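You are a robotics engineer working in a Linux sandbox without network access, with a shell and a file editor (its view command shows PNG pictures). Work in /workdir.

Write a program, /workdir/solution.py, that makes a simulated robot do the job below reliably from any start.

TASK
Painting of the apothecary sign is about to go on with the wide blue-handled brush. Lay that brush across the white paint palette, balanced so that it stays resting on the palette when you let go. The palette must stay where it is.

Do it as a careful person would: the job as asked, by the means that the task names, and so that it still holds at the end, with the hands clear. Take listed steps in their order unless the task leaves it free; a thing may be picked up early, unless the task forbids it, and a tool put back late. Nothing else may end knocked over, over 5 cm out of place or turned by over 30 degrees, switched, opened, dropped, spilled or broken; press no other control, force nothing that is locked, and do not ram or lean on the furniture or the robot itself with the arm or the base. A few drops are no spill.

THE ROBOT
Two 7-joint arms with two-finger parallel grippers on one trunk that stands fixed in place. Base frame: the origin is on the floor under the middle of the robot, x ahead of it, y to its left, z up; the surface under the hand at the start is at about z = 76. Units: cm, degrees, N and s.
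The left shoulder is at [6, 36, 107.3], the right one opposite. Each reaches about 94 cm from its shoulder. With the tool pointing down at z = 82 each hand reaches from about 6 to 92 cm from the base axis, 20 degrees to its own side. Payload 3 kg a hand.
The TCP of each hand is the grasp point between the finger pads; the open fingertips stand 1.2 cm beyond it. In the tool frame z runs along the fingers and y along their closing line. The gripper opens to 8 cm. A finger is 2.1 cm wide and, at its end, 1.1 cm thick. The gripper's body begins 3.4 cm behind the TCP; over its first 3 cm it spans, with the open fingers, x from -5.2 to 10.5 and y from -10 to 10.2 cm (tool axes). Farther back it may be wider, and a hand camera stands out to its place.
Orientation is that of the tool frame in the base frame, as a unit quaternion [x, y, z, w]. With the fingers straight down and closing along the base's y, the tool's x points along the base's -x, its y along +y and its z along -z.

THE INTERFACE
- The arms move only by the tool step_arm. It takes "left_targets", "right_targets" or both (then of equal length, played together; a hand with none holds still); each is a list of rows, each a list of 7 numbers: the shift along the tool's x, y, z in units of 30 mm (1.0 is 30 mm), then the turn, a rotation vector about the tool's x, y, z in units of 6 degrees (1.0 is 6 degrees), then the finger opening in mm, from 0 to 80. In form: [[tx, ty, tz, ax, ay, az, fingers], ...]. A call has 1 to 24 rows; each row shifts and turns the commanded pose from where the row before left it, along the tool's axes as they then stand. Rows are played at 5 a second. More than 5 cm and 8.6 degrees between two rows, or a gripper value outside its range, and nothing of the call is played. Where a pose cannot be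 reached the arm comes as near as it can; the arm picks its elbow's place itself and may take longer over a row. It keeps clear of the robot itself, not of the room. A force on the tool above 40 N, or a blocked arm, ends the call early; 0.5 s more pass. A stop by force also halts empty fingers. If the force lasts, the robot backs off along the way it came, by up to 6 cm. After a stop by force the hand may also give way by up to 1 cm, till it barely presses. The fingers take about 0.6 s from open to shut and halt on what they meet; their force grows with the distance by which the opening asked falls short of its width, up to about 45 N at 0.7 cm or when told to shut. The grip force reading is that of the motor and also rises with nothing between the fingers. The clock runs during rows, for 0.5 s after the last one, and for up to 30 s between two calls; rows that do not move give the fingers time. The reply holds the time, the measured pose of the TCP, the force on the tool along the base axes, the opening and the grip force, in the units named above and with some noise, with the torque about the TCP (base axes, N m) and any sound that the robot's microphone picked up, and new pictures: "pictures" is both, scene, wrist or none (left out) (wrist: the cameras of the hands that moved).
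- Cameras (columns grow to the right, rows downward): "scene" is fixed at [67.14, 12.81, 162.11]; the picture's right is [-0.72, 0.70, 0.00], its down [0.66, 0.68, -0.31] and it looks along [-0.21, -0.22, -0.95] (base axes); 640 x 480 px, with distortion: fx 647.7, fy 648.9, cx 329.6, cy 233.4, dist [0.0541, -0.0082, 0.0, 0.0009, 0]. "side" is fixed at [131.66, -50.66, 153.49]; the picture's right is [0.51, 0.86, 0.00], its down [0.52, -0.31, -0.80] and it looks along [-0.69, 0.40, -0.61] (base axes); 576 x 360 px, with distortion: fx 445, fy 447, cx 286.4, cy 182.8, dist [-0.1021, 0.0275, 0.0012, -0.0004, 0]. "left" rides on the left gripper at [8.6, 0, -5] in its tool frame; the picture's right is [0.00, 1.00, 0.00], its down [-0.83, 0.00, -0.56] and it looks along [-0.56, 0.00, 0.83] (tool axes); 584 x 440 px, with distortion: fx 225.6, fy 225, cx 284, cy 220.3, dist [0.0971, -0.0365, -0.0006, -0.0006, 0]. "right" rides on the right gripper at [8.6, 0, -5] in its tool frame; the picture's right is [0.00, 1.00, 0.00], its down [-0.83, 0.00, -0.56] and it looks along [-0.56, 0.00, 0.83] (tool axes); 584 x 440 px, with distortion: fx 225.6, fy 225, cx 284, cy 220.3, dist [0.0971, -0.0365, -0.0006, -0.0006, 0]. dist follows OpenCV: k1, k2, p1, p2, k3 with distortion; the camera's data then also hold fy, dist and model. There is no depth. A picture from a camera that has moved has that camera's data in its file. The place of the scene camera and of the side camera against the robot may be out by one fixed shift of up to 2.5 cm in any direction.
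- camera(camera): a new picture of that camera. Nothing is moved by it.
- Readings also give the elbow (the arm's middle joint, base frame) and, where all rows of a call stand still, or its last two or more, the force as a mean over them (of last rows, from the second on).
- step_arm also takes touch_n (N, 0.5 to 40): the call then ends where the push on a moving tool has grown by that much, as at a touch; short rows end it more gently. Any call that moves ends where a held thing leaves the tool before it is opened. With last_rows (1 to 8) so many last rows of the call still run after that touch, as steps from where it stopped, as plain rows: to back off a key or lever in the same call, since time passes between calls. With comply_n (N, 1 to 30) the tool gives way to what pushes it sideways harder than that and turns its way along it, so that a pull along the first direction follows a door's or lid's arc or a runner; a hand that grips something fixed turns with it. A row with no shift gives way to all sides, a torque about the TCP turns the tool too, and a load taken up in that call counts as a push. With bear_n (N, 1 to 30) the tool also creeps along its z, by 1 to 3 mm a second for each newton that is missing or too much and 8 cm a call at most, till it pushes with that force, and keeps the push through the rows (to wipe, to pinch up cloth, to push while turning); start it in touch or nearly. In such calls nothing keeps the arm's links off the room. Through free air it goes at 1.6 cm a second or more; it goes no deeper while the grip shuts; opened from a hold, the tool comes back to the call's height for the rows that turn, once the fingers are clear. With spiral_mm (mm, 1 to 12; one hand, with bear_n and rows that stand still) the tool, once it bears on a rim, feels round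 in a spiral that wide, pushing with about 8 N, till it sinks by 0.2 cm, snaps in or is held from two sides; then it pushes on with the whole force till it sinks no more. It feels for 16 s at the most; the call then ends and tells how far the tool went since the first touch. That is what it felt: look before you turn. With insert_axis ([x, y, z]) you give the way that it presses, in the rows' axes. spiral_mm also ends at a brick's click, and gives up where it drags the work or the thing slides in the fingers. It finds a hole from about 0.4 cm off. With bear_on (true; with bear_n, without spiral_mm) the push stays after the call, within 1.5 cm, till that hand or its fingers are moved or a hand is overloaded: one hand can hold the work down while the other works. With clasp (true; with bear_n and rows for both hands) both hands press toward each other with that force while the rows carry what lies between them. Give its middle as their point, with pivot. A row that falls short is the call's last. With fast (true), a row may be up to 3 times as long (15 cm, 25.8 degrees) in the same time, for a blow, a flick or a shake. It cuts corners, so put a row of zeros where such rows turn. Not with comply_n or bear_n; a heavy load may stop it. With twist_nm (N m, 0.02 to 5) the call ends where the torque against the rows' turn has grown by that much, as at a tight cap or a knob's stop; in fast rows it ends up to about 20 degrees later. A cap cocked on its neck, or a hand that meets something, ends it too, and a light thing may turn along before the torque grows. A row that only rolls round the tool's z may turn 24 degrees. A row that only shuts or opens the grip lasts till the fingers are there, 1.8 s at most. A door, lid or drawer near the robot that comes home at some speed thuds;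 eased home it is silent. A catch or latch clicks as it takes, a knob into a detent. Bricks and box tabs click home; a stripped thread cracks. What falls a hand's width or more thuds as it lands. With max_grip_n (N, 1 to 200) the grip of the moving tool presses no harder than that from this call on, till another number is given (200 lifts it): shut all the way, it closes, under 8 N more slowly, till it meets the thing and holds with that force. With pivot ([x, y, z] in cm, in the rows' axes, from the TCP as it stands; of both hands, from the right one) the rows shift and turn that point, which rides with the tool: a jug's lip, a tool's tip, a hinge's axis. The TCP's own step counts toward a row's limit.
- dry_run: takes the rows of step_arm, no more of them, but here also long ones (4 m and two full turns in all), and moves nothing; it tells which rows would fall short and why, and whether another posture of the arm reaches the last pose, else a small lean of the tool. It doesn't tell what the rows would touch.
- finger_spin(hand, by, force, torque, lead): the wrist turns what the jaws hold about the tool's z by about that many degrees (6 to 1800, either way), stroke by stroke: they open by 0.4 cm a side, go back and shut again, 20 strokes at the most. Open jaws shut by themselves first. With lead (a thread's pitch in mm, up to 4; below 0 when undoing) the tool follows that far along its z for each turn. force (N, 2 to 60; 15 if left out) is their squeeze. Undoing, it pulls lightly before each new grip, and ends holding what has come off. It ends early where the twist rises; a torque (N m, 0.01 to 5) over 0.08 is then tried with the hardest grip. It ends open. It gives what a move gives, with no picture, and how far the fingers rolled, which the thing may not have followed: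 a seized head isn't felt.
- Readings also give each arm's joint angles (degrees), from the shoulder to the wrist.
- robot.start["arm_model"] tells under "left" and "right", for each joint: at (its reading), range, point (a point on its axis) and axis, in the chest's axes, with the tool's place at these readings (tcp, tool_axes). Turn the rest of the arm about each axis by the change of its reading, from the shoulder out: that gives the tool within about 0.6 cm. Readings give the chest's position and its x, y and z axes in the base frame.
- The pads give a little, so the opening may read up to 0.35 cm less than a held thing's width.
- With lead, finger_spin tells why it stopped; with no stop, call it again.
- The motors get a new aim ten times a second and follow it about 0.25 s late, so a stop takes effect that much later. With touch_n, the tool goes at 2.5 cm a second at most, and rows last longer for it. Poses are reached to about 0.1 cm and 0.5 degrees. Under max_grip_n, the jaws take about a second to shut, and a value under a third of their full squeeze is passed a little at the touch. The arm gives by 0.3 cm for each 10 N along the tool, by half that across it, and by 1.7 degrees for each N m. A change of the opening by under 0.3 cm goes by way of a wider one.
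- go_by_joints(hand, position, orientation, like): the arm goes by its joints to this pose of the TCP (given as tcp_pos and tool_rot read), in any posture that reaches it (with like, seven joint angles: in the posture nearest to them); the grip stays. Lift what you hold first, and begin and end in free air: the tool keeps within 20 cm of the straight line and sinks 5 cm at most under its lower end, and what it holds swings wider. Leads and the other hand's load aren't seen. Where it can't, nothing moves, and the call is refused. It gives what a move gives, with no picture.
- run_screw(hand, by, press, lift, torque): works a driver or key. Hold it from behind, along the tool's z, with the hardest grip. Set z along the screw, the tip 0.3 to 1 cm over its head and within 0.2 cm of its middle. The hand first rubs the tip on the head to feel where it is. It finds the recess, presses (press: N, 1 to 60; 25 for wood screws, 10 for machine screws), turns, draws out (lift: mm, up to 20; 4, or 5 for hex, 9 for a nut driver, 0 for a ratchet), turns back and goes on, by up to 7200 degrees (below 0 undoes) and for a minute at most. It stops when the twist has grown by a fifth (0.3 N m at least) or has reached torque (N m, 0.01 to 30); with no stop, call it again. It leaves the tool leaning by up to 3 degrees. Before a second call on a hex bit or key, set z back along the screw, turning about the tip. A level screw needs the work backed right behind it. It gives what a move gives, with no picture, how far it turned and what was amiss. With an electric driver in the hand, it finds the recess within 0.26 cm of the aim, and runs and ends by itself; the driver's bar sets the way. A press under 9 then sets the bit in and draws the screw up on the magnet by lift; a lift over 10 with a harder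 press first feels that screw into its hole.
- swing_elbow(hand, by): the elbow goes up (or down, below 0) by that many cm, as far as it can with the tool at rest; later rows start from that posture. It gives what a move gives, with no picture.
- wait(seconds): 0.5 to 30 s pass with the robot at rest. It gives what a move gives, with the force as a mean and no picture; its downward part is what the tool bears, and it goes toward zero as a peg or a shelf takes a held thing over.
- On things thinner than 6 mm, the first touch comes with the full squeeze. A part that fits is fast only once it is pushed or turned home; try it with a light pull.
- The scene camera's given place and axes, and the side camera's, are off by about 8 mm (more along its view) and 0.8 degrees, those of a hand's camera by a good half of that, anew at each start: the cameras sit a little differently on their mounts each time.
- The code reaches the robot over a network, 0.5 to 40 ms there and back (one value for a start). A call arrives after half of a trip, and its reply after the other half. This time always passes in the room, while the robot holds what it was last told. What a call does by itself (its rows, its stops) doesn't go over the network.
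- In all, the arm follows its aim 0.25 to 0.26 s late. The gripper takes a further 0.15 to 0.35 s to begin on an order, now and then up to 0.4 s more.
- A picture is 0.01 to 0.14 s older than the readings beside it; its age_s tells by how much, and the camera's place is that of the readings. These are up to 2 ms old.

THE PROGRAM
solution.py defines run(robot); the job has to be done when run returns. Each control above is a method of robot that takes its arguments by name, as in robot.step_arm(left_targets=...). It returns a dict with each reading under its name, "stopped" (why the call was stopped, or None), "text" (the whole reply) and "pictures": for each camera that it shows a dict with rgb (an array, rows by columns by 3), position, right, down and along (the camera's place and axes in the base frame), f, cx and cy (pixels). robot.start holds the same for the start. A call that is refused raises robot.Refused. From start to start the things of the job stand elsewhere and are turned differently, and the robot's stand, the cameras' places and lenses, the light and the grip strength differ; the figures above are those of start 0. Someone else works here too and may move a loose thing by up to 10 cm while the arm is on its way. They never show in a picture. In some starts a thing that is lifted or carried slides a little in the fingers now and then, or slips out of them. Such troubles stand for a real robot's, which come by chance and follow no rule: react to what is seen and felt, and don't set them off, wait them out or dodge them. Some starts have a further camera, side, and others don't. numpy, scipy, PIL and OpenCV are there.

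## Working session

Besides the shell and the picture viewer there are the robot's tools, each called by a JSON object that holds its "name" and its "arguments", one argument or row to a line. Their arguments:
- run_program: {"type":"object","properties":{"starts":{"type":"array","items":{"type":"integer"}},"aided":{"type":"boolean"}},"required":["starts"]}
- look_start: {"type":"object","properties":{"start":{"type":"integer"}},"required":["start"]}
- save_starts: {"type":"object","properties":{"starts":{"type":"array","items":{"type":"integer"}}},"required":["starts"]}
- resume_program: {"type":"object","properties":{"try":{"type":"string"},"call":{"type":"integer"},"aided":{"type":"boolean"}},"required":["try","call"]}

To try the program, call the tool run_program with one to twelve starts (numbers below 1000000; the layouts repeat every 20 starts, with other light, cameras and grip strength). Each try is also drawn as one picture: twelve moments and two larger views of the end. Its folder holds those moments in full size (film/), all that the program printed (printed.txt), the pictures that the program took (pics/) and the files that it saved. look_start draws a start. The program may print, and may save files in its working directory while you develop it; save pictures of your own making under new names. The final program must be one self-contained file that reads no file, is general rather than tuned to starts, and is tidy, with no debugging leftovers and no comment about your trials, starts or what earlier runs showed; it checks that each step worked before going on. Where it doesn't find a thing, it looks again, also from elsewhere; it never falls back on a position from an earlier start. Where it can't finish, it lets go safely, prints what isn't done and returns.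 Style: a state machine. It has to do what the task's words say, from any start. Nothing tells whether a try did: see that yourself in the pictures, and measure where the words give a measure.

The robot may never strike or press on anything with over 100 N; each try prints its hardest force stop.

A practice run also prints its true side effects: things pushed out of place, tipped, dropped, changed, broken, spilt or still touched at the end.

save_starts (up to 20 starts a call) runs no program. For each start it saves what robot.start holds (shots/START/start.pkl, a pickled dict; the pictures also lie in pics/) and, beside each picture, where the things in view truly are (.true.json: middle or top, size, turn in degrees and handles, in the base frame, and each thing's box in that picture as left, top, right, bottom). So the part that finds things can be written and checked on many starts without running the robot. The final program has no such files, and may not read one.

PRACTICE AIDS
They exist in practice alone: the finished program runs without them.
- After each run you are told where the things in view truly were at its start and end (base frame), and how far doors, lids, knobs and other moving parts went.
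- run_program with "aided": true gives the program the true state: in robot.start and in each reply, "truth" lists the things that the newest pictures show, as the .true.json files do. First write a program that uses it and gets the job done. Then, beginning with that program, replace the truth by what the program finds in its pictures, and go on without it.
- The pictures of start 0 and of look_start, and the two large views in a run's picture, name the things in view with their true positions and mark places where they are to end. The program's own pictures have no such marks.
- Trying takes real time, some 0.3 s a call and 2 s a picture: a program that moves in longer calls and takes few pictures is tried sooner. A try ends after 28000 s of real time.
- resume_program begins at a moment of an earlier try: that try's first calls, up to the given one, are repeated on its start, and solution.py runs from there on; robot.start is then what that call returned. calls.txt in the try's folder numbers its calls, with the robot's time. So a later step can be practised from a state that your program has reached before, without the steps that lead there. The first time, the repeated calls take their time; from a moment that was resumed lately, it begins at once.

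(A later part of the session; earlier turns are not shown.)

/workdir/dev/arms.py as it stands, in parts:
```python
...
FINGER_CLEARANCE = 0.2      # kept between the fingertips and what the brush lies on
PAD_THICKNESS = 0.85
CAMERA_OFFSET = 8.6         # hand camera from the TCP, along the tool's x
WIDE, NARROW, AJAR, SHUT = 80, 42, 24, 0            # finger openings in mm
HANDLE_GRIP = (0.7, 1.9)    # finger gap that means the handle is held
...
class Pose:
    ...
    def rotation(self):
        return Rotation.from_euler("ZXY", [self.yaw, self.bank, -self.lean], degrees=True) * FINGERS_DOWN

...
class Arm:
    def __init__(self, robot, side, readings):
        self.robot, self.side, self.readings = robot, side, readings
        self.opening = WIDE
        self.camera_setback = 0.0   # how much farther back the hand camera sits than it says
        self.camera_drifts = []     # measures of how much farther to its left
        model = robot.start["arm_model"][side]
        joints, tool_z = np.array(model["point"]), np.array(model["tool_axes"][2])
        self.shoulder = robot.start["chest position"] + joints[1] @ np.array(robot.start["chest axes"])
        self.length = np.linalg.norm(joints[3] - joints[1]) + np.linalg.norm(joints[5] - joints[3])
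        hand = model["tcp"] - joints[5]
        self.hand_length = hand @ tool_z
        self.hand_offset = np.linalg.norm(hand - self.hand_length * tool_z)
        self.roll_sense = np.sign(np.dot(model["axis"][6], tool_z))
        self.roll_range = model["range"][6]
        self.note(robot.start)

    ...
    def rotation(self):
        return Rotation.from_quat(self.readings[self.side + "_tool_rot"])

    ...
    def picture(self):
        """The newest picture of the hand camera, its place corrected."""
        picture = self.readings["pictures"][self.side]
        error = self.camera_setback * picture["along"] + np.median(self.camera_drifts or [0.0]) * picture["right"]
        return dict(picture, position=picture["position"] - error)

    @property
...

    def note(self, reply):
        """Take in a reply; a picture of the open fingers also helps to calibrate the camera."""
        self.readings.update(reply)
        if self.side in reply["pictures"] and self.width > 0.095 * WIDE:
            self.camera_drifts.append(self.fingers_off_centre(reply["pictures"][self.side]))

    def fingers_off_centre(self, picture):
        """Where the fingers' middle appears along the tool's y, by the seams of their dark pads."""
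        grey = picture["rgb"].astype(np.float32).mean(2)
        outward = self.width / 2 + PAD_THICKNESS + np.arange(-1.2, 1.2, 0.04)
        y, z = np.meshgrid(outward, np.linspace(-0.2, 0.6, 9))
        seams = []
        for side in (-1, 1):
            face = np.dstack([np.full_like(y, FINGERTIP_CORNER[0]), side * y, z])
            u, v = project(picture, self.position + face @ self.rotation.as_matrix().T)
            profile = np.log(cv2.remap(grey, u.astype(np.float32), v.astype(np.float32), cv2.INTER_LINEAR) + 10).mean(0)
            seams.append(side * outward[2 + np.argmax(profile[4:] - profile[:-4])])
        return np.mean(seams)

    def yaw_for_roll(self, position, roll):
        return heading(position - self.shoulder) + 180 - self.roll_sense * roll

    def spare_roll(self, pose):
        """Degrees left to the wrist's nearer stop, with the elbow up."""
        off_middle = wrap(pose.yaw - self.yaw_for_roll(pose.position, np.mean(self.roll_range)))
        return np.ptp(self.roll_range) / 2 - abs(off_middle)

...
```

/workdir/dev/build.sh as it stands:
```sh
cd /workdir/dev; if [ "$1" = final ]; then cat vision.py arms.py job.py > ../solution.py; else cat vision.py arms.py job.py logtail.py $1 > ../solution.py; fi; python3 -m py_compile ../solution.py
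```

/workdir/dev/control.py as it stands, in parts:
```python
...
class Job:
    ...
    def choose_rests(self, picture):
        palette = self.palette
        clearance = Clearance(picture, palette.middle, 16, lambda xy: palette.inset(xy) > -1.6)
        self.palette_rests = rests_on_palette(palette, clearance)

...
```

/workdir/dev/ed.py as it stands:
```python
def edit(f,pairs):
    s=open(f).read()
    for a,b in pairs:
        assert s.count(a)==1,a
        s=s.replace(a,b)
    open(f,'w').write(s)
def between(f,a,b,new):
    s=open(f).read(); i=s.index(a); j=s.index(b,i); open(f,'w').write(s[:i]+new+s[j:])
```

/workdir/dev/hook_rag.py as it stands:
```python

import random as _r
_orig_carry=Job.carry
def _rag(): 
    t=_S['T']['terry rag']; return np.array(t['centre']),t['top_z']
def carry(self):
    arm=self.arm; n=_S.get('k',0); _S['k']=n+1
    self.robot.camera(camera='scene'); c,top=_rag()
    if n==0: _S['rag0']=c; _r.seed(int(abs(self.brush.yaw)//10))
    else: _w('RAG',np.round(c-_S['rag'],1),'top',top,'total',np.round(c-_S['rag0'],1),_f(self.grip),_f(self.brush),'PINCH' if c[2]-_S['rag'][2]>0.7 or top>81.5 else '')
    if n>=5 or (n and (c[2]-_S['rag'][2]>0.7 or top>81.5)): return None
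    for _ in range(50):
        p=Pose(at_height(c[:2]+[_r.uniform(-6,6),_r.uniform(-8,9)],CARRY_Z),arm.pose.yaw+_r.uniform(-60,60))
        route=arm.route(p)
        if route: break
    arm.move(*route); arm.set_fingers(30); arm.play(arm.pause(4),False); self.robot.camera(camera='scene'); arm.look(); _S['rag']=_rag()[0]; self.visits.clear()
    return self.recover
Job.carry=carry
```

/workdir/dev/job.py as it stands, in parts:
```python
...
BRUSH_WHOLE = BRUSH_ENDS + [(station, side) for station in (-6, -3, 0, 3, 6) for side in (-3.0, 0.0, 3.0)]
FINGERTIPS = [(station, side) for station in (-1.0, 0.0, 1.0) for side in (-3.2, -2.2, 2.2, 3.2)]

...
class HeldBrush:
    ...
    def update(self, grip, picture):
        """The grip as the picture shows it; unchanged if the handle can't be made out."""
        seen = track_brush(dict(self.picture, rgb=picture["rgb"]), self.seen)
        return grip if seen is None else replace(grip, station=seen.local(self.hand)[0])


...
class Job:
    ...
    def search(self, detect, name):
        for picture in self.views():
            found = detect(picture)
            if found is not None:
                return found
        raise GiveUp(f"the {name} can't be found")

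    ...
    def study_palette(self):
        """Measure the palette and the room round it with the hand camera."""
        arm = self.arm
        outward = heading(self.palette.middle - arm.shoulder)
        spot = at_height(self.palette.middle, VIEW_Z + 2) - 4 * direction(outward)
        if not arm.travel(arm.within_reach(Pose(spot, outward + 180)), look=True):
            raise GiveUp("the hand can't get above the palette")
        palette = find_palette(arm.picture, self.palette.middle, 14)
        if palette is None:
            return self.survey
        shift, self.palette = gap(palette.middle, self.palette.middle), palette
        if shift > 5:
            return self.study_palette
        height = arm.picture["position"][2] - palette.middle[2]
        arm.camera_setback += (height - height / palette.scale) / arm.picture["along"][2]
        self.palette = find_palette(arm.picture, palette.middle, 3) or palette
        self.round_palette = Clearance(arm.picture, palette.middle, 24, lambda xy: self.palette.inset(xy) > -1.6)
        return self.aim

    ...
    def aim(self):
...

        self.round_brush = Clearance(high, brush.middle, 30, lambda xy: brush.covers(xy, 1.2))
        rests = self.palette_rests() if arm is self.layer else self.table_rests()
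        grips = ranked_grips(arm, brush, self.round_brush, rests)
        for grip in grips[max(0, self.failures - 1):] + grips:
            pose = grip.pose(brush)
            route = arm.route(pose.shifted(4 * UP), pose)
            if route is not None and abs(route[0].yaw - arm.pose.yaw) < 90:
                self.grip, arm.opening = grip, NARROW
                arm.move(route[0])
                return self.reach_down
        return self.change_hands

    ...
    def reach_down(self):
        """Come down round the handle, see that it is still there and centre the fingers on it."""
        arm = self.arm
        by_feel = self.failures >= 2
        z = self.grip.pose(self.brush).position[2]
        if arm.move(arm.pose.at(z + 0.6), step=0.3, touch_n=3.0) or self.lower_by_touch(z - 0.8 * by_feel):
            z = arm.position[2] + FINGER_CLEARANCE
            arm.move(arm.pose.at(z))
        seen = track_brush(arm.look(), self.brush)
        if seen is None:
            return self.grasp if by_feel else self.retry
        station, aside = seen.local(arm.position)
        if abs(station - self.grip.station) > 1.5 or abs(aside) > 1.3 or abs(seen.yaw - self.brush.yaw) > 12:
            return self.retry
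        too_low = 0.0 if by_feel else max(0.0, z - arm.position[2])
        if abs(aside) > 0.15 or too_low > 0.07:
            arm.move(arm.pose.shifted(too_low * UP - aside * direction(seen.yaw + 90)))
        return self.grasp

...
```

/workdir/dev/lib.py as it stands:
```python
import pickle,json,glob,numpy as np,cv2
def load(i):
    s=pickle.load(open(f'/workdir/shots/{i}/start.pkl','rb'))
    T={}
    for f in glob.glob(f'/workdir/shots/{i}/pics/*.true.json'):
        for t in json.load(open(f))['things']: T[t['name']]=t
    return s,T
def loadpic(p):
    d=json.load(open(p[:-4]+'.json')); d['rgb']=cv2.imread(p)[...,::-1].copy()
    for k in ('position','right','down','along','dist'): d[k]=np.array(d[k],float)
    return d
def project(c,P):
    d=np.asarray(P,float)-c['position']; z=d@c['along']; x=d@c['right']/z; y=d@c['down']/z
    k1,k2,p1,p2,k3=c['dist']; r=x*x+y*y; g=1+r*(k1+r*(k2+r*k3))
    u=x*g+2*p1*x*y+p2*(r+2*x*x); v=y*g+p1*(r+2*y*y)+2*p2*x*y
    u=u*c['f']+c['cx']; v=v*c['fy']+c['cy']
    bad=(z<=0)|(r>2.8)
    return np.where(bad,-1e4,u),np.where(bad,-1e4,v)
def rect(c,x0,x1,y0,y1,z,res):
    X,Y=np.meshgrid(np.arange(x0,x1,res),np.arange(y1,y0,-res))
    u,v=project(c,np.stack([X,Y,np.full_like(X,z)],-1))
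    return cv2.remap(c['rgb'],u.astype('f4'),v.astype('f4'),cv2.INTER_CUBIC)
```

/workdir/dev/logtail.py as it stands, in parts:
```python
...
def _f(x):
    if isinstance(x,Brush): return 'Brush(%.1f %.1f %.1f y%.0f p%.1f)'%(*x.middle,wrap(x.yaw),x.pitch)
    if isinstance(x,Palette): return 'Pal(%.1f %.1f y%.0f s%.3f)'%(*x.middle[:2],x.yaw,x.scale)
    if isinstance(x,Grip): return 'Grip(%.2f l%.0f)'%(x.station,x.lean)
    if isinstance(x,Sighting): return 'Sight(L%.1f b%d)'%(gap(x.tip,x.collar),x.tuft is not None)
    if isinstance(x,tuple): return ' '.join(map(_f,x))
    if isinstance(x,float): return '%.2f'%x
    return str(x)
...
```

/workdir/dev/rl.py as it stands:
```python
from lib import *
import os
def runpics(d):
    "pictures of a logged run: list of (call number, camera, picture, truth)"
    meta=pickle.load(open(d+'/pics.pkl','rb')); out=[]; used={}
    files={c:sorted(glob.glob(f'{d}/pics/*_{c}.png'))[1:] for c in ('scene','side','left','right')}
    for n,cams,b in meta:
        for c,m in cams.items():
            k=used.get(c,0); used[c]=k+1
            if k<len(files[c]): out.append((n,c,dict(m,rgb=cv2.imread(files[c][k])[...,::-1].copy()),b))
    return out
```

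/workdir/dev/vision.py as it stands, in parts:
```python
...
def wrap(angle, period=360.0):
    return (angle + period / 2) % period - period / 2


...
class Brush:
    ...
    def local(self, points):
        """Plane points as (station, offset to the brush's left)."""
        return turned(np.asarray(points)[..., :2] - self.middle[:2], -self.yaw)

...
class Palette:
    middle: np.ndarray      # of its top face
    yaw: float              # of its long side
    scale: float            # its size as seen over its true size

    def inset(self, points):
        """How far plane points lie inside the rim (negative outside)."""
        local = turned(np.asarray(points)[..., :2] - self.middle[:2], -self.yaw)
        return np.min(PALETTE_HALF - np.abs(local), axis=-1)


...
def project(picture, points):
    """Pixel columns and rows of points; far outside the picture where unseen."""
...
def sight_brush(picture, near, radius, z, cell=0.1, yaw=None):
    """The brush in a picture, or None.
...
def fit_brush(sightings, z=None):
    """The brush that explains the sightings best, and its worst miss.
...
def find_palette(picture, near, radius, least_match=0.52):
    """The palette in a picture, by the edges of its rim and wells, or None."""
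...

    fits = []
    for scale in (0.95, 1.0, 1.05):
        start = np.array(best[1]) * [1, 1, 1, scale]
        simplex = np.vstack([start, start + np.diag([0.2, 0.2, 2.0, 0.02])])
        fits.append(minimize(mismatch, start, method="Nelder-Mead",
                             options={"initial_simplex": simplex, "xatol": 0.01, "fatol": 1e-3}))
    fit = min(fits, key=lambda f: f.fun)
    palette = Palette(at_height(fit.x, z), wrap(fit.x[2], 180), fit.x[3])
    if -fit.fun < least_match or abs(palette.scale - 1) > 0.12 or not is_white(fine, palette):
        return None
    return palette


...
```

```bash
cd /workdir; for s in 66 74 70; do echo == $s; grep -B12 -A1 "STATE retry" runs/016_start$s/log.txt | grep -E "^  #|lying|track|reach_down" | sed -E 's/q7 \S+ //; s/ft\[[^]]*\]//' | cut -c1-170; done; echo; grep -B14 -m1 "STATE change" runs/016_start72/log.txt | cut -c1-220
```

```text
== 66
       lying_brush Brush(57.7 -23.3 77.3 y84 p0.2)
  #55 81.9 r [57.69, -25.35, 81.82] w 4.23 0.1 fz 0.3   
STATE reach_down Grip(-2.00 l0) None
  #56 85.0 r [57.59, -25.19, 78.74] w 4.23 0.0 fz 0.5   
  #57 86.5 r [57.67, -25.21, 78.61] w 4.18 0.1 fz 1.9  row 5 (right hand): TOUCH 
  #58 87.7 r [57.56, -25.25, 78.8] w 4.2 0.1 fz 0.7   
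  #59 camera {'camera': 'right'} | B [57.8, -23.2, 77.3] 84.0 3 
       track_brush Brush(57.8 -23.4 77.3 y85 p0.2)
  #60 89.4 r [57.59, -25.24, 78.9] w 0.01 17.6 fz 1.7 | B [57.6, -23.2, 77.1] 84.0 5  in tool [ 2.  -0.2  1.8]  
  #61 91.0 r [57.59, -25.23, 78.8] w 2.38 0.2 fz 0.7   
       lying_brush Brush(57.3 -23.2 77.3 y87 p1.4)
  #68 100.1 r [57.34, -25.32, 82.1] w 4.2 0.0 fz -0.4   
STATE reach_down Grip(-2.00 l0) None
  #69 103.5 r [57.15, -25.12, 78.74] w 4.2 0.0 fz -0.6   
  #70 104.8 r [57.21, -25.09, 78.57] w 4.2 0.1 fz 2.1  row 4 (right hand): TOUCH 
  #71 105.9 r [57.13, -25.13, 78.7] w 4.2 0.1 fz 0.8   
  #72 camera {'camera': 'right'} | B [57.3, -23.1, 77.3] 87.0 33 
       track_brush Brush(57.3 -23.4 77.3 y87 p1.4)
  #73 108.0 r [57.16, -25.15, 78.82] w 0.0 20.7 fz 2.3 | B [57.2, -23.2, 77.0] 85.0 36  in tool [ 1.9 -0.1  1.9]  
  #74 109.5 r [57.13, -25.05, 78.72] w 2.39 0.0 fz 0.7   
== 74
       lying_brush Brush(63.0 -23.3 77.4 y80 p-1.0)
  #55 80.7 r [62.57, -25.4, 82.09] w 4.18 0.1 fz 0.7   
STATE reach_down Grip(-2.00 l0) None
  #56 84.0 r [62.78, -25.2, 78.65] w 4.18 0.1 fz 0.7   
  #57 85.6 r [62.73, -25.18, 78.65] w 4.18 0.1 fz 2.5  row 6 (right hand): TOUCH 
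  #58 86.8 r [62.63, -25.16, 78.77] w 4.18 0.4 fz 0.0   
  #59 camera {'camera': 'right'} | B [63.2, -22.7, 77.4] 81.0 1 
       track_brush Brush(63.1 -23.2 77.4 y80 p-1.0)
  #60 88.0 r [62.82, -25.29, 78.76] w 4.18 0.1 fz 0.7   
  #61 89.7 r [62.89, -25.29, 78.99] w 0.0 28.4 fz 3.8 | B [63.5, -22.8, 77.2] 75.0 16  in tool [2.6 0.2 1.7]  
  #62 91.2 r [62.87, -25.29, 78.83] w 2.39 0.1 fz -0.2   
       lying_brush Brush(63.0 -23.2 77.4 y74 p-1.0)
  #69 100.2 r [62.44, -25.11, 82.36] w 4.16 0.0 fz -0.2   
STATE reach_down Grip(-2.00 l0) None
  #70 103.7 r [62.45, -24.92, 78.74] w 4.16 0.1 fz 0.3   
  #71 105.2 r [62.46, -24.8, 78.63] w 4.16 0.1 fz 1.2  row 5 (right hand): TOUCH 
  #72 106.3 r [62.36, -24.89, 78.72] w 4.16 0.1 fz 0.5   
  #73 camera {'camera': 'right'} | B [63.2, -22.6, 77.4] 74.0 1 
       track_brush Brush(63.1 -23.1 77.4 y74 p-1.0)
  #74 107.5 r [62.59, -24.94, 78.88] w 4.16 0.0 fz -0.3   
  #75 109.2 r [62.58, -24.94, 78.95] w 0.02 26.3 fz 3.2 | B [63.2, -22.5, 77.2] 75.0 3  in tool [ 2.6 -0.1  1.7]  
  #76 110.8 r [62.6, -24.95, 78.87] w 2.38 0.1 fz -0.1   
       lying_brush Brush(63.1 -23.1 77.4 y75 p-1.1)
  #83 120.2 r [63.0, -24.02, 82.11] w 4.16 0.1 fz -0.7   
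STATE reach_down Grip(-1.00 l0) None
  #84 123.5 r [62.89, -23.88, 78.75] w 4.16 0.1 fz 0.7   
  #85 124.9 r [62.93, -23.89, 78.64] w 4.16 0.1 fz 2.2  row 4 (right hand): TOUCH 
  #86 126.0 r [62.91, -23.86, 78.8] w 4.16 0.1 fz 0.0   
  #87 camera {'camera': 'right'} | B [63.3, -22.5, 77.4] 75.0 1 
       track_brush Brush(63.1 -23.1 77.4 y75 p-1.1)
  #88 127.6 r [62.95, -23.84, 78.98] w 0.0 19.1 fz 3.8 | B [63.4, -22.5, 77.1] 75.0 2  in tool [1.4 0.1 1.9]  
  #89 129.2 r [62.96, -23.85, 78.81] w 2.43 0.1 fz -0.2   
== 70
       lying_brush Brush(60.6 -4.7 76.7 y-128 p0.0)
  #47 63.2 r [61.91, -3.21, 81.55] w 4.21 0.1 fz -0.5   
STATE reach_down Grip(-2.00 l0) None
  #48 66.5 r [61.82, -3.2, 77.98] w 4.21 0.0 fz 0.0   
  #49 68.4 r [61.85, -3.2, 77.69] w 4.21 0.0 fz 1.5  row 7 (right hand): TOUCH 
  #50 69.5 r [61.86, -3.17, 77.8] w 4.21 0.1 fz 0.3   
  #51 camera {'camera': 'right'} | B [60.6, -4.9, 76.7] -128.0 31 
       track_brush Brush(60.8 -4.6 76.7 y-128 p0.0)
  #52 70.7 r [61.95, -3.17, 77.89] w 4.21 0.0 fz 0.8   
  #53 72.4 r [61.95, -3.17, 77.91] w 0.06 32.0 fz 1.3 | B [50.0, -0.5, 76.7] -17.0 35  in tool [ 5.4 11.   1.2]  
  #54 73.9 r [61.95, -3.17, 77.91] w 2.37 0.2 fz -0.1   

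  #50 74.0 r [60.79, -5.81, 95.97] q7 119.1 w 7.99 0.1 fz -0.2 | B [61.3, -2.4, 76.7] 79.0 8 ft[75.7, 77.7] in tool [ 3.4 -0.  19.3]  
       sight_brush Sight(L11.1 b0)
       fit_brush Brush(61.3 -3.0 76.7 y79 p0.0) 0.08
STATE aim Grip(-3.00 l0) None
  #52 79.5 r [56.58, -1.87, 95.91] q7 -54.7 w 7.99 0.0 fz 0.3   
  #53 84.9 r [52.93, 1.98, 95.91] q7 -209.1 w 7.99 0.1 fz 0.4   
  #54 85.6 r [52.93, 1.97, 95.9] q7 -209.1 w 7.99 0.1 fz 0.0 | B [61.3, -2.4, 76.7] 79.0 8 ft[75.7, 77.7] in tool [-2.6  9.  19.2]  
       sight_brush Sight(L10.9 b1)
       fit_brush Brush(61.2 -3.0 76.7 y79 p0.0) 0.08
  #55 87.4 r [61.61, -1.06, 85.38] q7 -208.6 w 7.99 0.0 fz 0.1 | B [61.3, -2.4, 76.7] 79.0 8 ft[75.7, 77.7] in tool [-1.4 -0.1  8.7]  
       sight_brush Sight(L10.6 b1)
       fit_brush Brush(61.2 -3.0 76.7 y79 p0.7) 0.08
       fit_brush Brush(61.3 -2.9 76.7 y79 p0.0) 0.07
       lying_brush Brush(61.3 -2.9 76.7 y79 p0.0)
STATE change_hands Grip(-3.00 l0) None
```

```bash
cd /workdir/dev; cat > cal1.py <<'E'
import sys; sys.path.insert(0,'/workdir')
from rl import *
exec(open('vision.py').read())
def toolframe(p):
    z=-0.56*np.array(p['down'])+0.83*np.array(p['along']); z/=np.linalg.norm(z); y=np.array(p['right']); x=np.cross(y,z)
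    R=np.c_[x,y,z]; return np.array(p['position'])-R@[8.6,0,-5],R
P=[p for p in runpics('/workdir/runs/016_start72') if p[1] in('left','right')]
ims=[]
for n,c,p,b in P[:3]+[q for q in P if q[1]=='left'][:2]:
    t,R=toolframe(p); row=[]
    for side in(-1,1):
        y,z=np.meshgrid(side*np.arange(3,7,0.02),np.arange(3,-1.5,-0.02))
        u,v=project(p,t+np.dstack([np.full_like(y,1.05),y,z])@R.T)
        im=cv2.remap(p['rgb'],u.astype('f4'),v.astype('f4'),cv2.INTER_CUBIC)[...,::-1].copy()
        cv2.circle(im,(int(1.85/0.02),int(1.8/0.02)),3,(0,0,255),1); row.append(im)
    ims.append(np.vstack(row))
cv2.imwrite('/tmp/a.png',np.hstack(ims))
print(P[0][2].keys())
E
python3 cal1.py
```

```text
dict_keys(['position', 'right', 'down', 'along', 'f', 'cx', 'cy', 'fy', 'dist', 'model', 'age_s', 'rgb'])
```

View /tmp/a.png

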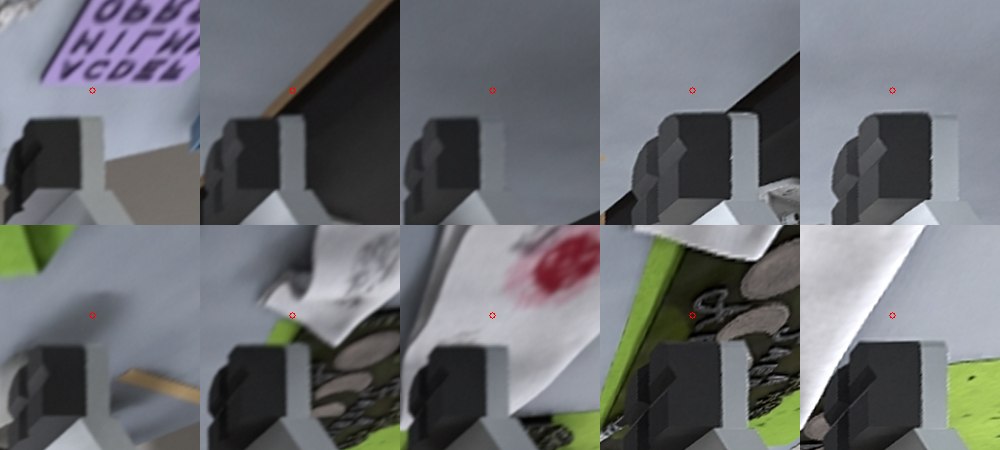

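```bash
cd /workdir/dev; cat > cal2.py <<'E'
import sys,re
from rl import *
exec(open('vision.py').read())
def toolframe(p):
    z=-0.56*np.array(p['down'])+0.83*np.array(p['along']); z/=np.linalg.norm(z); y=np.array(p['right']); x=np.cross(y,z)
    R=np.c_[x,y,z]; return np.array(p['position'])-R@[8.6,0,-5],R
def corners(p,t,R,width):
    level=np.log(p['rgb'].astype(np.float32).mean(2)+10)
    def rise(y,z):
        u,v=project(p,t+np.dstack([np.full_like(y,1.05),y,z])@R.T)
        pr=cv2.remap(level,u.astype('f4'),v.astype('f4'),cv2.INTER_LINEAR).mean(0)
        d=pr[6:]-pr[:-6]; k=3+np.argmax(d)
        return np.array([1.05,y[:,k].mean(),z[:,k].mean()]),d.max()
    out=[]
    for s in(-1,1):
        a,q1=rise(*np.meshgrid(s*(width/2+0.85+np.arange(-1.2,1.2,0.02)),np.linspace(-0.3,0.3,9)))
        b,q2=rise(*np.meshgrid(np.arange(0,1.8,0.02),a[1]-s*np.linspace(0.15,0.6,9))[::-1])
        out.append([a[1],b[2],q1,q2])
    return np.array(out)
if __name__=='__main__':
  D={}
  for d in sorted(glob.glob('/workdir/runs/*')):
    if int(d.split('/')[3][:3])<8 or not os.path.exists(d+'/pics.pkl'): continue
    W={int(m[0]):float(m[1]) for m in re.findall(r'#(\d+) .* w (\S+) ',open(d+'/log.txt').read())}
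    S=[]
    for n,c,p,b in runpics(d):
        if c in('left','right') and W.get(n,0)>7.6:
            t,R=toolframe(p); S.append((n,c,corners(p,t,R,W[n]),W[n],t,b))
    D[d]=S
    r=np.array([s[2] for s in S if s[1]=='right'])
    print(d[14:],len(r),np.round(np.median(r,0)[:,:2].ravel(),2),'dev',np.round(np.abs(r-np.median(r,0)).max(0)[:,:2].ravel(),2))
  pickle.dump(D,open('/tmp/cal.pkl','wb'))
E
python3 cal2.py
```

```text
008_start41 8 [-5.19  0.51  4.54  0.5 ] dev [0.01 1.01 0.01 0.02]
008_start44 5 [-4.71  1.04  4.39  1.04] dev [0.02 0.32 0.   0.  ]
008_start51 5 [-4.46  1.46  5.38  1.48] dev [0.03 0.02 0.03 1.42]
009_start40 8 [-5.15  1.58  4.97  1.66] dev [1.28 1.5  0.   0.02]
009_start42 5 [-4.48  1.02  4.42  1.06] dev [0.02 0.34 0.   0.2 ]
009_start43 13 [-4.31  0.8   4.6   0.84] dev [0.02 0.12 0.01 0.02]
009_start45 5 [-4.49  0.52  5.31  0.4 ] dev [0.01 0.04 0.01 0.06]
009_start46 5 [-4.65  1.06  5.37  1.02] dev [0.01 0.06 0.   0.04]
009_start47 5 [-4.8   0.94  4.48  0.96] dev [0.01 0.02 0.01 0.02]
009_start48 8 [-4.52  1.06  4.4   1.06] dev [0.01 0.02 0.01 0.02]
009_start49 8 [-4.79  0.24  4.62  0.28] dev [0.01 0.78 0.02 1.34]
009_start50 5 [-5.08  0.46  5.24  0.54] dev [0.   0.04 0.02 0.  ]
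009_start52 11 [-4.34  0.86  4.6   0.86] dev [0.03 0.   0.01 0.22]
009_start53 5 [-4.82  1.3   5.    1.4 ] dev [0.02 0.02 0.03 0.02]
009_start54 11 [-5.13  1.38  4.53  1.34] dev [0.03 0.08 0.04 0.02]
010_start43 5 [-4.31  0.82  4.6   0.84] dev [0.01 0.58 0.01 0.02]
010_start44 5 [-4.7   1.04  4.39  1.04] dev [0.02 0.48 0.   0.02]
010_start48 11 [-4.53  1.06  4.39  1.06] dev [0.02 0.66 0.   0.02]
010_start54 8 [-5.13  1.39  4.53  1.34] dev [0.02 0.09 0.   0.02]
011_start55 11 [-4.81  1.04  5.44  1.04] dev [0.02 0.02 0.02 0.02]
011_start56 12 [-4.88  1.09  4.29  1.03] dev [0.02 0.19 0.03 0.01]
011_start57 6 [-4.82  0.44  4.71  0.5 ] dev [0.01 0.   0.   0.  ]
011_start61 17 [-5.04  0.98  5.04  0.96] dev [0.01 0.72 0.   0.68]
012_start55 21 [-4.82  1.02  5.44  1.02] dev [0.   0.54 0.   0.04]
012_start56 12 [-4.87  1.08  4.29  1.02] dev [0.02 0.56 0.02 0.02]
012_start57 8 [-4.83  0.46  4.71  0.5 ] dev [0.   1.16 0.   0.  ]
012_start61 5 [-5.04  0.98  5.04  0.96] dev [0.   0.02 0.01 0.  ]
013_start55 19 [-4.81  1.04  5.44  1.04] dev [0.01 0.02 0.01 0.02]
013_start56 5 [-4.89  1.08  4.29  1.02] dev [0.02 0.02 0.   0.02]
013_start58 19 [-5.05  0.34  5.23  0.38] dev [0.02 1.38 0.01 0.08]
013_start59 24 [-4.27  1.44  5.57  1.46] dev [0.03 0.28 0.03 0.02]
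014_start60 14 [-4.18  0.88  5.02  0.92] dev [0.02 0.66 0.02 0.02]
014_start62 11 [-4.99  0.82  4.79  0.76] dev [0.01 0.46 0.01 0.3 ]
014_start63 8 [-5.08  1.46  4.38  1.34] dev [0.03 0.   0.01 0.02]
014_start64 8 [-4.32  1.56  5.18  1.62] dev [0.02 1.42 1.2  0.6 ]
014_start65 8 [-4.55  0.98  4.91  0.9 ] dev [0.01 0.02 0.   0.04]
014_start66 18 [-4.82  0.8   4.88  0.84] dev [0.02 0.58 0.02 0.02]
014_start67 11 [-4.96  0.54  5.1   0.54] dev [0.02 0.42 0.01 0.02]
014_start68 8 [-5.22  0.94  3.94  0.98] dev [0.02 0.7  0.01 0.02]
015_start60 23 [-4.18  0.88  5.02  0.92] dev [1.29 0.8  0.02 0.08]
015_start62 31 [-4.98  0.82  4.78  0.76] dev [0.02 0.9  0.01 0.58]
015_start64 19 [-4.32  1.56  3.98  1.04] dev [0.02 0.16 1.23 0.86]
015_start66 6 [-4.8   0.8   4.87  0.84] dev [0.04 0.08 0.   0.52]
015_start70 16 [-4.8   0.92  4.62  0.86] dev [0.02 0.54 0.02 0.14]
015_start72 9 [-4.59  0.64  4.71  0.58] dev [0.02 0.02 0.01 0.82]
016_start64 19 [-4.32  1.56  3.98  1.04] dev [0.02 0.08 1.22 0.66]
016_start66 13 [-4.81  0.8   4.87  1.08] dev [0.03 0.08 0.02 0.54]
016_start70 24 [-4.8   0.94  4.62  0.86] dev [0.02 0.02 0.02 0.52]
016_start72 20 [-4.59  0.64  4.71  0.6 ] dev [0.02 0.52 0.02 0.74]
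016_start74 34 [-4.79  0.42  4.75  0.44] dev [0.02 1.3  0.04 1.18]
016_start75 19 [-4.34  0.76  4.98  0.76] dev [0.02 0.02 0.02 0.96]
```

```bash
cd /workdir/dev; cat > cal3.py <<'E'
import sys,re
from rl import *
exec(open('vision.py').read())
from cal2 import toolframe
def corners(p,grey,t,R):
    level=np.log(grey+40)
    def rise(y,z):
        u,v=project(p,t+np.dstack([np.full_like(y,1.05),y,z])@R.T)
        pr=cv2.remap(level,u.astype('f4'),v.astype('f4'),cv2.INTER_LINEAR).mean(0)
        d=pr[6:]-pr[:-6]; k=3+np.argmax(d)
        return np.array([1.05,y[:,k].mean(),z[:,k].mean()]),d.max()
    out=[]
    for s in(-1,1):
        a,q1=rise(*np.meshgrid(s*np.arange(3.6,6.1,0.02),np.linspace(-0.3,0.3,9)))
        b,q2=rise(*np.meshgrid(np.arange(-0.1,2.1,0.02),a[1]-s*np.linspace(0.15,0.6,9))[::-1])
        out.append([a[1],b[2],q1,q2])
    return np.array(out)
if __name__=='__main__':
  seen=set()
  for d in sorted(glob.glob('/workdir/runs/*'))[::-1]:
    s=int(d.split('start')[1])
    if int(d.split('/')[3][:3])<8 or not os.path.exists(d+'/pics.pkl') or s in seen: continue
    seen.add(s)
    W={int(m[0]):float(m[1]) for m in re.findall(r'#(\d+) .* w (\S+) ',open(d+'/log.txt').read())}
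    P=[p for n,c,p,b in runpics(d) if c=='right' and W.get(n,0)>7.6]
    t,R=toolframe(P[0]); G=[cv2.imread(d+'/pics/000_right.png').astype('f4').mean(2)]+[p['rgb'].astype('f4').mean(2) for p in P]
    msg=''
    for f in (np.max,np.mean):
        r=np.array([corners(P[0],f(G[:k],0),t,R) for k in (1,2,3,4,len(G))])
        msg+=' %s dev %s q %s |'%(np.round(r[-1][:,:2].ravel(),2),np.round(np.abs(r-r[-1])[:4,:,:2].max((1,2)),2),np.round(r[1][:,2:].min(0),2))
    print(s,msg)
E
python3 cal3.py
```

```text
75  [-4.32  0.76  4.96  0.76] dev [0.74 0.02 0.02 0.02] q [0.83 0.54] | [-4.34  0.76  4.98  0.76] dev [0.74 0.02 0.   0.02] q [0.82 0.54] |
74  [-4.78  0.42  4.74  0.44] dev [0.02 0.02 0.02 0.02] q [0.74 0.72] | [-4.8   0.42  4.74  0.42] dev [0.02 0.02 0.02 0.02] q [0.72 0.66] |
72  [-4.6   0.66  4.7   0.6 ] dev [0.02 0.02 0.02 0.02] q [0.71 0.77] | [-4.6   0.64  4.7   0.6 ] dev [0.02 0.02 0.02 0.02] q [0.69 0.61] |
70  [-4.8   0.94  4.6   0.86] dev [0.02 0.02 0.02 0.02] q [0.81 0.88] | [-4.8   0.94  4.62  0.86] dev [0. 0. 0. 0.] q [0.79 0.86] |
66  [-4.78  0.8   4.86  0.86] dev [0.06 0.04 0.02 0.02] q [0.75 0.45] | [-4.8   0.8   4.88  0.82] dev [0.04 0.02 0.02 0.02] q [0.74 0.38] |
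64  [-4.3   1.56  4.    1.04] dev [1.06 0.04 0.04 0.04] q [0.24 0.27] | [-4.32  1.56  3.98  1.02] dev [1.04 0.06 0.02 0.02] q [0.25 0.24] |
62  [-4.98  0.82  4.78  0.76] dev [0.02 0.02 0.   0.  ] q [0.7  0.77] | [-4.98  0.82  4.78  0.76] dev [0.02 0.02 0.   0.  ] q [0.7  0.68] |
60  [-4.16  0.88  5.    0.92] dev [0.04 0.04 0.02 0.02] q [0.75 0.7 ] | [-4.18  0.88  5.02  0.92] dev [0.02 0.02 0.   0.  ] q [0.73 0.62] |
68  [-5.22  0.94  3.94  0.98] dev [0.02 0.02 0.   0.  ] q [0.79 0.83] | [-5.22  0.94  3.94  0.98] dev [0.02 0.02 0.   0.  ] q [0.78 0.74] |
67  [-4.96  0.54  5.1   0.56] dev [0.02 0.02 0.02 0.02] q [0.66 0.29] | [-4.96  0.54  5.12  0.56] dev [0.02 0.02 0.02 0.02] q [0.63 0.26] |
65  [-4.56  0.98  4.9   0.9 ] dev [0.02 0.02 0.02 0.02] q [0.8 0.7] | [-4.56  0.98  4.9   0.9 ] dev [0.02 0.02 0.02 0.02] q [0.78 0.65] |
63  [-5.08  1.46  4.38  1.36] dev [0.02 0.02 0.02 0.02] q [0.45 0.91] | [-5.08  1.46  4.38  1.34] dev [0.02 0.02 0.02 0.02] q [0.44 0.84] |
59  [-4.26  1.44  5.56  1.46] dev [0.04 0.04 0.04 0.04] q [0.47 0.87] | [-4.26  1.4   5.56  1.46] dev [0.02 0.02 0.02 0.02] q [0.45 0.7 ] |
58  [-5.04  0.36  5.22  0.38] dev [0.02 0.02 0.02 0.02] q [0.69 0.76] | [-5.04  0.34  5.24  0.38] dev [0.02 0.02 0.02 0.02] q [0.66 0.55] |
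56  [-4.88  1.1   4.28  1.04] dev [0.02 0.02 0.02 0.02] q [0.87 0.85] | [-4.88  1.1   4.28  1.02] dev [0.02 0.02 0.02 0.02] q [0.87 0.81] |
55  [-4.8   1.06  5.44  1.04] dev [0.02 0.02 0.02 0.02] q [0.72 0.51] | [-4.82  1.04  5.44  1.04] dev [0. 0. 0. 0.] q [0.72 0.51] |
61  [-5.04  0.98  5.04  0.96] dev [0.3  0.02 0.02 0.  ] q [0.81 0.63] | [-5.04  0.98  5.04  0.96] dev [0.3  0.02 0.02 0.  ] q [0.78 0.41] |
57  [-4.82  0.44  4.7   0.5 ] dev [0.02 0.02 0.02 0.02] q [0.8  0.82] | [-4.82  0.46  4.7   0.5 ] dev [0.02 0.   0.   0.  ] q [0.77 0.79] |
54  [-5.14  1.42  4.52  1.34] dev [0.02 0.04 0.04 0.04] q [0.5  0.81] | [-5.14  1.4   4.52  1.34] dev [0.02 0.02 0.02 0.  ] q [0.48 0.73] |
48  [-4.52  1.06  4.4   1.04] dev [0.02 0.   0.   0.  ] q [0.84 0.97] | [-4.52  1.06  4.4   1.04] dev [0.02 0.   0.   0.  ] q [0.82 0.76] |
44  [-4.7   1.04  4.4   1.04] dev [0. 0. 0. 0.] q [0.72 0.81] | [-4.7   1.04  4.4   1.04] dev [0. 0. 0. 0.] q [0.73 0.72] |
43  [-4.3   0.82  4.6   0.86] dev [0.02 0.02 0.02 0.02] q [0.79 0.77] | [-4.3   0.82  4.6   0.86] dev [0.02 0.02 0.02 0.02] q [0.76 0.71] |
53  [-4.8   1.32  4.98  1.4 ] dev [0.04 0.04 0.02 0.02] q [0.43 0.72] | [-4.82  1.3   4.98  1.4 ] dev [0.02 0.02 0.02 0.02] q [0.41 0.68] |
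52  [-4.34  0.86  4.6   0.86] dev [0. 0. 0. 0.] q [0.9  0.99] | [-4.34  0.86  4.6   0.86] dev [0. 0. 0. 0.] q [0.86 0.93] |
50  [-5.08  0.46  5.22  0.54] dev [0. 0. 0. 0.] q [0.78 0.57] | [-5.08  0.46  5.22  0.54] dev [0. 0. 0. 0.] q [0.76 0.56] |
49  [-4.78  0.24  4.62  0.28] dev [0.02 0.02 0.02 0.02] q [0.66 0.93] | [-4.78  0.22  4.62  0.28] dev [0. 0. 0. 0.] q [0.66 0.75] |
47  [-4.82  0.96  4.48  0.96] dev [0.24 0.02 0.02 0.02] q [0.78 0.63] | [-4.8   0.96  4.48  0.96] dev [0.24 0.02 0.02 0.02] q [0.77 0.49] |
46  [-4.66  1.06  5.36  1.02] dev [0.02 0.02 0.02 0.02] q [0.86 0.48] | [-4.66  1.06  5.38  1.02] dev [0.   0.02 0.   0.  ] q [0.85 0.37] |
45  [-4.48  0.52  5.3   0.4 ] dev [0.02 0.02 0.02 0.02] q [0.86 0.94] | [-4.48  0.52  5.3   0.38] dev [0.02 0.02 0.02 0.02] q [0.84 0.82] |
42  [-4.48  1.02  4.42  1.06] dev [0.02 0.   0.02 0.02] q [0.78 0.84] | [-4.48  1.02  4.42  1.06] dev [0.02 0.   0.   0.  ] q [0.76 0.8 ] |
40  [-5.14  1.58  4.96  1.66] dev [1.28 1.28 1.28 0.02] q [0.27 0.16] | [-5.16  1.58  4.96  1.66] dev [1.28 1.28 0.   0.  ] q [0.24 0.11] |
51  [-4.44  1.46  5.36  1.5 ] dev [0.02 0.02 0.02 0.02] q [0.4  0.86] | [-4.44  1.46  5.36  1.48] dev [0.02 0.02 0.02 0.02] q [0.39 0.81] |
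41  [-5.18  0.5   4.54  0.5 ] dev [0.02 0.02 0.02 0.02] q [0.67 0.48] | [-5.2   0.5   4.54  0.5 ] dev [0.   0.02 0.02 0.02] q [0.68 0.43] |
```

```bash
cd /workdir/dev; cat > cal4.py <<'E'
import sys,re
from rl import *
exec(open('vision.py').read())
from cal2 import toolframe
def corners(p,grey,t,R):
    y, z = np.meshgrid(np.arange(2.6, 6.4, 0.025), np.arange(-1.5, 2.4, 0.025))
    pad = np.pad(np.zeros((44, 24), np.float32), (0, 8), constant_values=1)
    out=[]
    for side in (-1, 1):
        face = np.dstack([np.full_like(y, 1.05), side * y, z])
        u, v = project(p, t + face @ R.T)
        level = np.log(cv2.remap(grey, u.astype('f4'), v.astype('f4'), cv2.INTER_LINEAR)+40)
        _,q,_,(column,row) = cv2.minMaxLoc(cv2.matchTemplate(level, pad, cv2.TM_CCOEFF_NORMED))
        out.append([*face[row + 44, column + 24],q])
    return np.array(out)
if __name__=='__main__':
  seen=set(); D={}
  for d in sorted(glob.glob('/workdir/runs/*'))[::-1]:
    s=int(d.split('start')[1])
    if int(d.split('/')[3][:3])<8 or not os.path.exists(d+'/pics.pkl') or s in seen: continue
    seen.add(s)
    W={int(m[0]):float(m[1]) for m in re.findall(r'#(\d+) .* w (\S+) ',open(d+'/log.txt').read())}
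    for cam in ('right','left'):
      P=[p for n,c,p,b in runpics(d) if c==cam and W.get(n,0)>7.6]
      if not P: continue
      t,R=toolframe(P[0]); G=[cv2.imread(d+'/pics/000_%s.png'%cam).astype('f4').mean(2)]+[p['rgb'].astype('f4').mean(2) for p in P]
      r=np.array([corners(P[0],np.max(G[:k],0),t,R) for k in (1,2,3,4,len(G))])
      print(s,cam[0],np.round(r[-1][:,1:3].ravel(),2),'dev',np.round(np.abs(r-r[-1])[:4,:,:3].max((1,2)),2),'q',np.round(r[:,:,3].min(1),2))
      D[d,cam]=r[2][:,:3]
  pickle.dump(D,open('/tmp/cal.pkl','wb'))
E
python3 cal4.py
```

```text
75 r [-4.32  0.77  4.97  0.77] dev [0.03 0.03 0.03 0.03] q [0.85 0.96 0.97 0.97 0.96]
74 r [-4.77  0.42  4.75  0.45] dev [0.05 0.05 0.02 0.02] q [0.96 0.96 0.96 0.96 0.96]
72 r [-4.6   0.67  4.7   0.6 ] dev [0.03 0.03 0.03 0.03] q [0.96 0.96 0.96 0.95 0.96]
72 l [-5.6   0.75  5.4   0.7 ] dev [0.03 0.03 0.03 0.03] q [0.93 0.96 0.97 0.97 0.97]
70 r [-4.77  0.95  4.6   0.87] dev [0.05 0.05 0.03 0.03] q [0.96 0.96 0.96 0.97 0.96]
66 r [-4.8   0.8   4.85  0.87] dev [0.03 0.03 0.03 0.03] q [0.88 0.94 0.93 0.96 0.96]
64 r [-4.32  1.57  5.2   1.62] dev [0.03 0.03 0.03 0.03] q [0.95 0.95 0.95 0.95 0.96]
62 r [-4.97  0.82  4.8   0.77] dev [0.02 0.02 0.02 0.02] q [0.95 0.95 0.96 0.96 0.96]
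60 r [-4.17  0.9   5.    0.92] dev [0.03 0.03 0.03 0.03] q [0.96 0.96 0.96 0.96 0.96]
68 r [-5.22  0.97  3.95  1.  ] dev [0.05 0.05 0.   0.  ] q [0.96 0.96 0.96 0.96 0.95]
67 r [-4.95  0.57  5.1   0.57] dev [0.05 0.05 0.05 0.05] q [0.86 0.9  0.95 0.96 0.94]
65 r [-4.55  1.    4.9   0.92] dev [0.05 0.03 0.03 0.03] q [0.91 0.95 0.95 0.95 0.94]
63 r [-5.05  1.5   4.37  1.37] dev [0.02 0.02 0.02 0.02] q [0.97 0.97 0.97 0.97 0.97]
59 r [-4.25  1.45  5.55  1.47] dev [0.02 0.02 0.02 0.02] q [0.94 0.95 0.96 0.96 0.95]
58 r [-5.05  0.37  5.22  0.4 ] dev [0.03 0.03 0.03 0.03] q [0.96 0.96 0.96 0.96 0.95]
56 r [-4.87  1.1   4.27  1.02] dev [0.02 0.02 0.02 0.02] q [0.96 0.97 0.97 0.96 0.96]
55 r [-4.8   1.07  5.45  1.05] dev [0.03 0.03 0.03 0.05] q [0.95 0.96 0.96 0.95 0.96]
61 r [-5.02  1.02  5.05  0.97] dev [0.17 0.05 0.03 0.03] q [0.76 0.92 0.95 0.96 0.93]
57 r [-4.82  0.45  4.72  0.5 ] dev [0.02 0.02 0.02 0.02] q [0.97 0.97 0.97 0.97 0.95]
54 r [-5.15  1.42  4.52  1.35] dev [0.02 0.02 0.02 0.02] q [0.93 0.96 0.96 0.96 0.95]
48 r [-4.52  1.07  4.4   1.07] dev [0.03 0.03 0.   0.  ] q [0.91 0.96 0.95 0.96 0.96]
44 r [-4.72  1.05  4.4   1.05] dev [0. 0. 0. 0.] q [0.96 0.96 0.96 0.96 0.96]
43 r [-4.3   0.85  4.6   0.87] dev [0.02 0.05 0.05 0.05] q [0.96 0.96 0.96 0.96 0.96]
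53 r [-4.8   1.32  4.97  1.42] dev [0.05 0.05 0.03 0.03] q [0.93 0.96 0.96 0.96 0.95]
52 r [-4.32  0.87  4.6   0.9 ] dev [0.03 0.03 0.03 0.03] q [0.96 0.96 0.97 0.96 0.97]
50 r [-5.07  0.47  5.22  0.55] dev [0.02 0.02 0.02 0.02] q [0.96 0.96 0.92 0.96 0.96]
49 r [-4.8   0.25  4.62  0.3 ] dev [0.02 0.02 0.02 0.02] q [0.96 0.96 0.96 0.96 0.96]
47 r [-4.82  0.97  4.5   0.95] dev [0.3  0.02 0.03 0.03] q [0.85 0.96 0.96 0.97 0.96]
46 r [-4.65  1.07  5.37  1.05] dev [0.02 0.02 0.02 0.02] q [0.93 0.93 0.97 0.97 0.96]
45 r [-4.47  0.55  5.3   0.4 ] dev [0.03 0.03 0.03 0.03] q [0.96 0.96 0.97 0.97 0.97]
42 r [-4.47  1.05  4.42  1.07] dev [0.02 0.02 0.02 0.02] q [0.96 0.96 0.97 0.97 0.97]
40 r [-5.15  1.6   4.95  1.67] dev [0.02 0.02 0.02 0.02] q [0.95 0.96 0.94 0.94 0.95]
51 r [-4.45  1.47  5.35  1.5 ] dev [0.02 0.02 0.02 0.  ] q [0.94 0.96 0.96 0.95 0.95]
41 r [-5.17  0.52  4.52  0.52] dev [0.03 0.03 0.03 0.03] q [0.91 0.93 0.93 0.96 0.94]
```

```bash
cd /workdir/dev; cat > cal5.py <<'E'
import sys,re
from rl import *
exec(open('vision.py').read())
from cal2 import toolframe
D=pickle.load(open('/tmp/cal.pkl','rb')); C=np.array([8.6,0,-5.])
def fix(p,cor,Y,Z):
    t,R=toolframe(p); cam=np.array([1.05,0,Z])-2*Y/(cor[1,1]-cor[0,1])*(cor.mean(0)-C)
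    return dict(p,position=t+R@cam)
cases=[]
for (d,cam),cor in D.items():
    L=open(d+'/log.txt').read(); P={n:(p,b) for n,c,p,b in runpics(d) if c==cam}
    m=re.search(r'#(\d+) \S+ %s .*\n\s+sight_brush S.*\n\s+fit_brush.*\n\s+#(\d+) .*\n\s+sight_brush S'%cam[0],L)
    if not m: continue
    (p1,b1),(p2,b2)=P[int(m[1])],P[int(m[2])]
    if b1['centre']!=b2['centre']: continue
    m=re.search(r'STATE study_palette.*\n\s+#(\d+)',L); s=int(d.split('start')[1])
    cases.append((s,cor,p1,p2,b2,P.get(int(m[1]),[None])[0],load(s%20)[1]['paint palette']['centre']))
def ev(Y,Z,show=False):
    E=[];F=[]
    for s,cor,p1,p2,b,p0,pc in cases:
        f=(lambda p:fix(p,cor,Y,Z)) if Y else (lambda p:p)
        S=[sight_brush(f(p),b['centre'],8,76.7,yaw=b['yaw']) for p in(p1,p2)]
        br,miss=fit_brush(S); t=Brush(np.array(b['centre']),b['yaw'])
        E.append([*t.local(br.middle),br.middle[2]-t.middle[2],br.pitch,miss,*t.local(fit_brush(S[1:],76.7)[0].middle)])
        if p0:
            pal=find_palette(f(p0),pc,4); F.append([*(pal.middle[:2]-pc[:2]),pal.scale])
    E=np.array(E);F=np.array(F); print(Y,Z,len(E),'mean',E.mean(0).round(2),'std',E.std(0).round(2),'max',np.abs(E).max(0).round(2),'\n   pal',F.mean(0).round(3),F.std(0).round(3))
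ev(0,0); ev(4.77,0.95); ev(4.8,1.0); ev(4.75,1.0)
E
python3 cal5.py
```

```text
0 0 34 mean [-0.1  -0.02 -0.    0.42  0.07 -0.12 -0.02] std [0.42 0.28 0.48 0.42 0.03 0.32 0.27] max [0.97 0.72 0.94 1.44 0.18 0.71 0.71] 
   pal [ 0.012 -0.011  0.995] [0.322 0.283 0.02 ]
4.77 0.95 34 mean [-0.15  0.01 -0.07  0.44  0.07 -0.15  0.01] std [0.1  0.07 0.08 0.41 0.04 0.07 0.06] max [0.42 0.13 0.3  1.37 0.19 0.31 0.12] 
   pal [ 0.046 -0.039  0.994] [0.134 0.099 0.004]
4.8 1.0 34 mean [-0.11  0.01 -0.09  0.42  0.07 -0.1   0.01] std [0.1  0.07 0.09 0.41 0.03 0.07 0.06] max [0.36 0.14 0.31 1.61 0.18 0.28 0.12] 
   pal [-0.007 -0.059  0.994] [0.139 0.094 0.004]
4.75 1.0 34 mean [-0.19  0.01 -0.15  0.43  0.07 -0.15  0.01] std [0.11 0.07 0.09 0.41 0.03 0.07 0.06] max [0.46 0.14 0.37 1.51 0.18 0.32 0.12] 
   pal [ 0.044 -0.044  0.991] [0.133 0.1   0.004]
```

```bash
cd /workdir/dev; python3 - <<'E'
from ed import *
edit('arms.py',[
('PAD_THICKNESS = 0.85\n','PAD_CORNER = np.array([1.05, 4.83, 0.98])           # outer corner of a dark pad, with the fingers wide\n'),
('WIDE, NARROW, AJAR, SHUT = 80, 42, 24, 0            # finger openings in mm','WIDE, AJAR, SHUT = 80, 26, 0                        # finger openings in mm'),
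('''        self.camera_setback = 0.0   # how much farther back the hand camera sits than it says
        self.camera_drifts = []     # measures of how much farther to its left
''','''        self.brightest = 0.0                # of each pixel, in pictures of the wide-open fingers
        self.camera_error = np.zeros(3)     # from the camera's stated place to its true one, in the tool frame
'''),
('''        error = self.camera_setback * picture["along"] + np.median(self.camera_drifts or [0.0]) * picture["right"]
        return dict(picture, position=picture["position"] - error)
''','''        return dict(picture, position=picture["position"] + self.rotation.apply(self.camera_error))
'''),
])
between('arms.py','    def note(self','    def yaw_for_roll','''    def note(self, reply):
        self.readings.update(reply)
        if self.side in reply["pictures"] and self.width > 0.099 * WIDE:
            self.calibrate(reply["pictures"][self.side])

    def calibrate(self, picture):
        """Work out the hand camera's true place from where it sees the corners of the two pads."""
        self.brightest = np.maximum(self.brightest, picture["rgb"].mean(2))
        level = np.log(self.brightest + 40).astype(np.float32)
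        y, z = np.meshgrid(np.arange(2.6, 6.4, 0.025), np.arange(-1.5, 2.4, 0.025))
        pad = np.zeros((44, 24), np.float32)
        pattern = np.pad(pad, (0, 8), constant_values=1)
        corners = []
        for side in (-1, 1):
            face = np.dstack([np.full_like(y, PAD_CORNER[0]), side * y, z])
            u, v = project(picture, self.position + face @ self.rotation.as_matrix().T)
            seen = cv2.remap(level, u.astype(np.float32), v.astype(np.float32), cv2.INTER_LINEAR)
            _, match, _, (column, row) = cv2.minMaxLoc(cv2.matchTemplate(seen, pattern, cv2.TM_CCOEFF_NORMED))
            if match < 0.7:
                return
            corners.append(face[row + pad.shape[0], column + pad.shape[1]])
        stated = self.rotation.inv().apply(picture["position"] - self.position)
        scale = 2 * PAD_CORNER[1] / (corners[1][1] - corners[0][1])
        self.camera_error = PAD_CORNER * [1, 0, 1] - scale * (np.mean(corners, axis=0) - stated) - stated

''')
edit('job.py',[
('for side in (-3.2, -2.2, 2.2, 3.2)]','for side in (-2.4, 2.4)]'),
('''        height = arm.picture["position"][2] - palette.middle[2]
        arm.camera_setback += (height - height / palette.scale) / arm.picture["along"][2]
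        self.palette = find_palette(arm.picture, palette.middle, 3) or palette
''',''),
('lambda xy: self.palette.inset(xy) > -1.6','lambda xy: palette.inset(xy) > -1.6'),
('grip, NARROW','grip, AJAR'),
('abs(aside) > 1.3','abs(aside) > 0.8'),
])
edit('vision.py',[
('    scale: float            # its size as seen over its true size\n',''),
('wrap(fit.x[2], 180), fit.x[3])','wrap(fit.x[2], 180))'),
('abs(palette.scale - 1) > 0.12','abs(fit.x[3] - 1) > 0.12'),
])
edit('logtail.py',[("'Pal(%.1f %.1f y%.0f s%.3f)'%(*x.middle[:2],x.yaw,x.scale)","'Pal(%.1f %.1f y%.0f)'%(*x.middle[:2],x.yaw)")])
E
sh build.sh hook_rag.py
```

```text
(no output)
```

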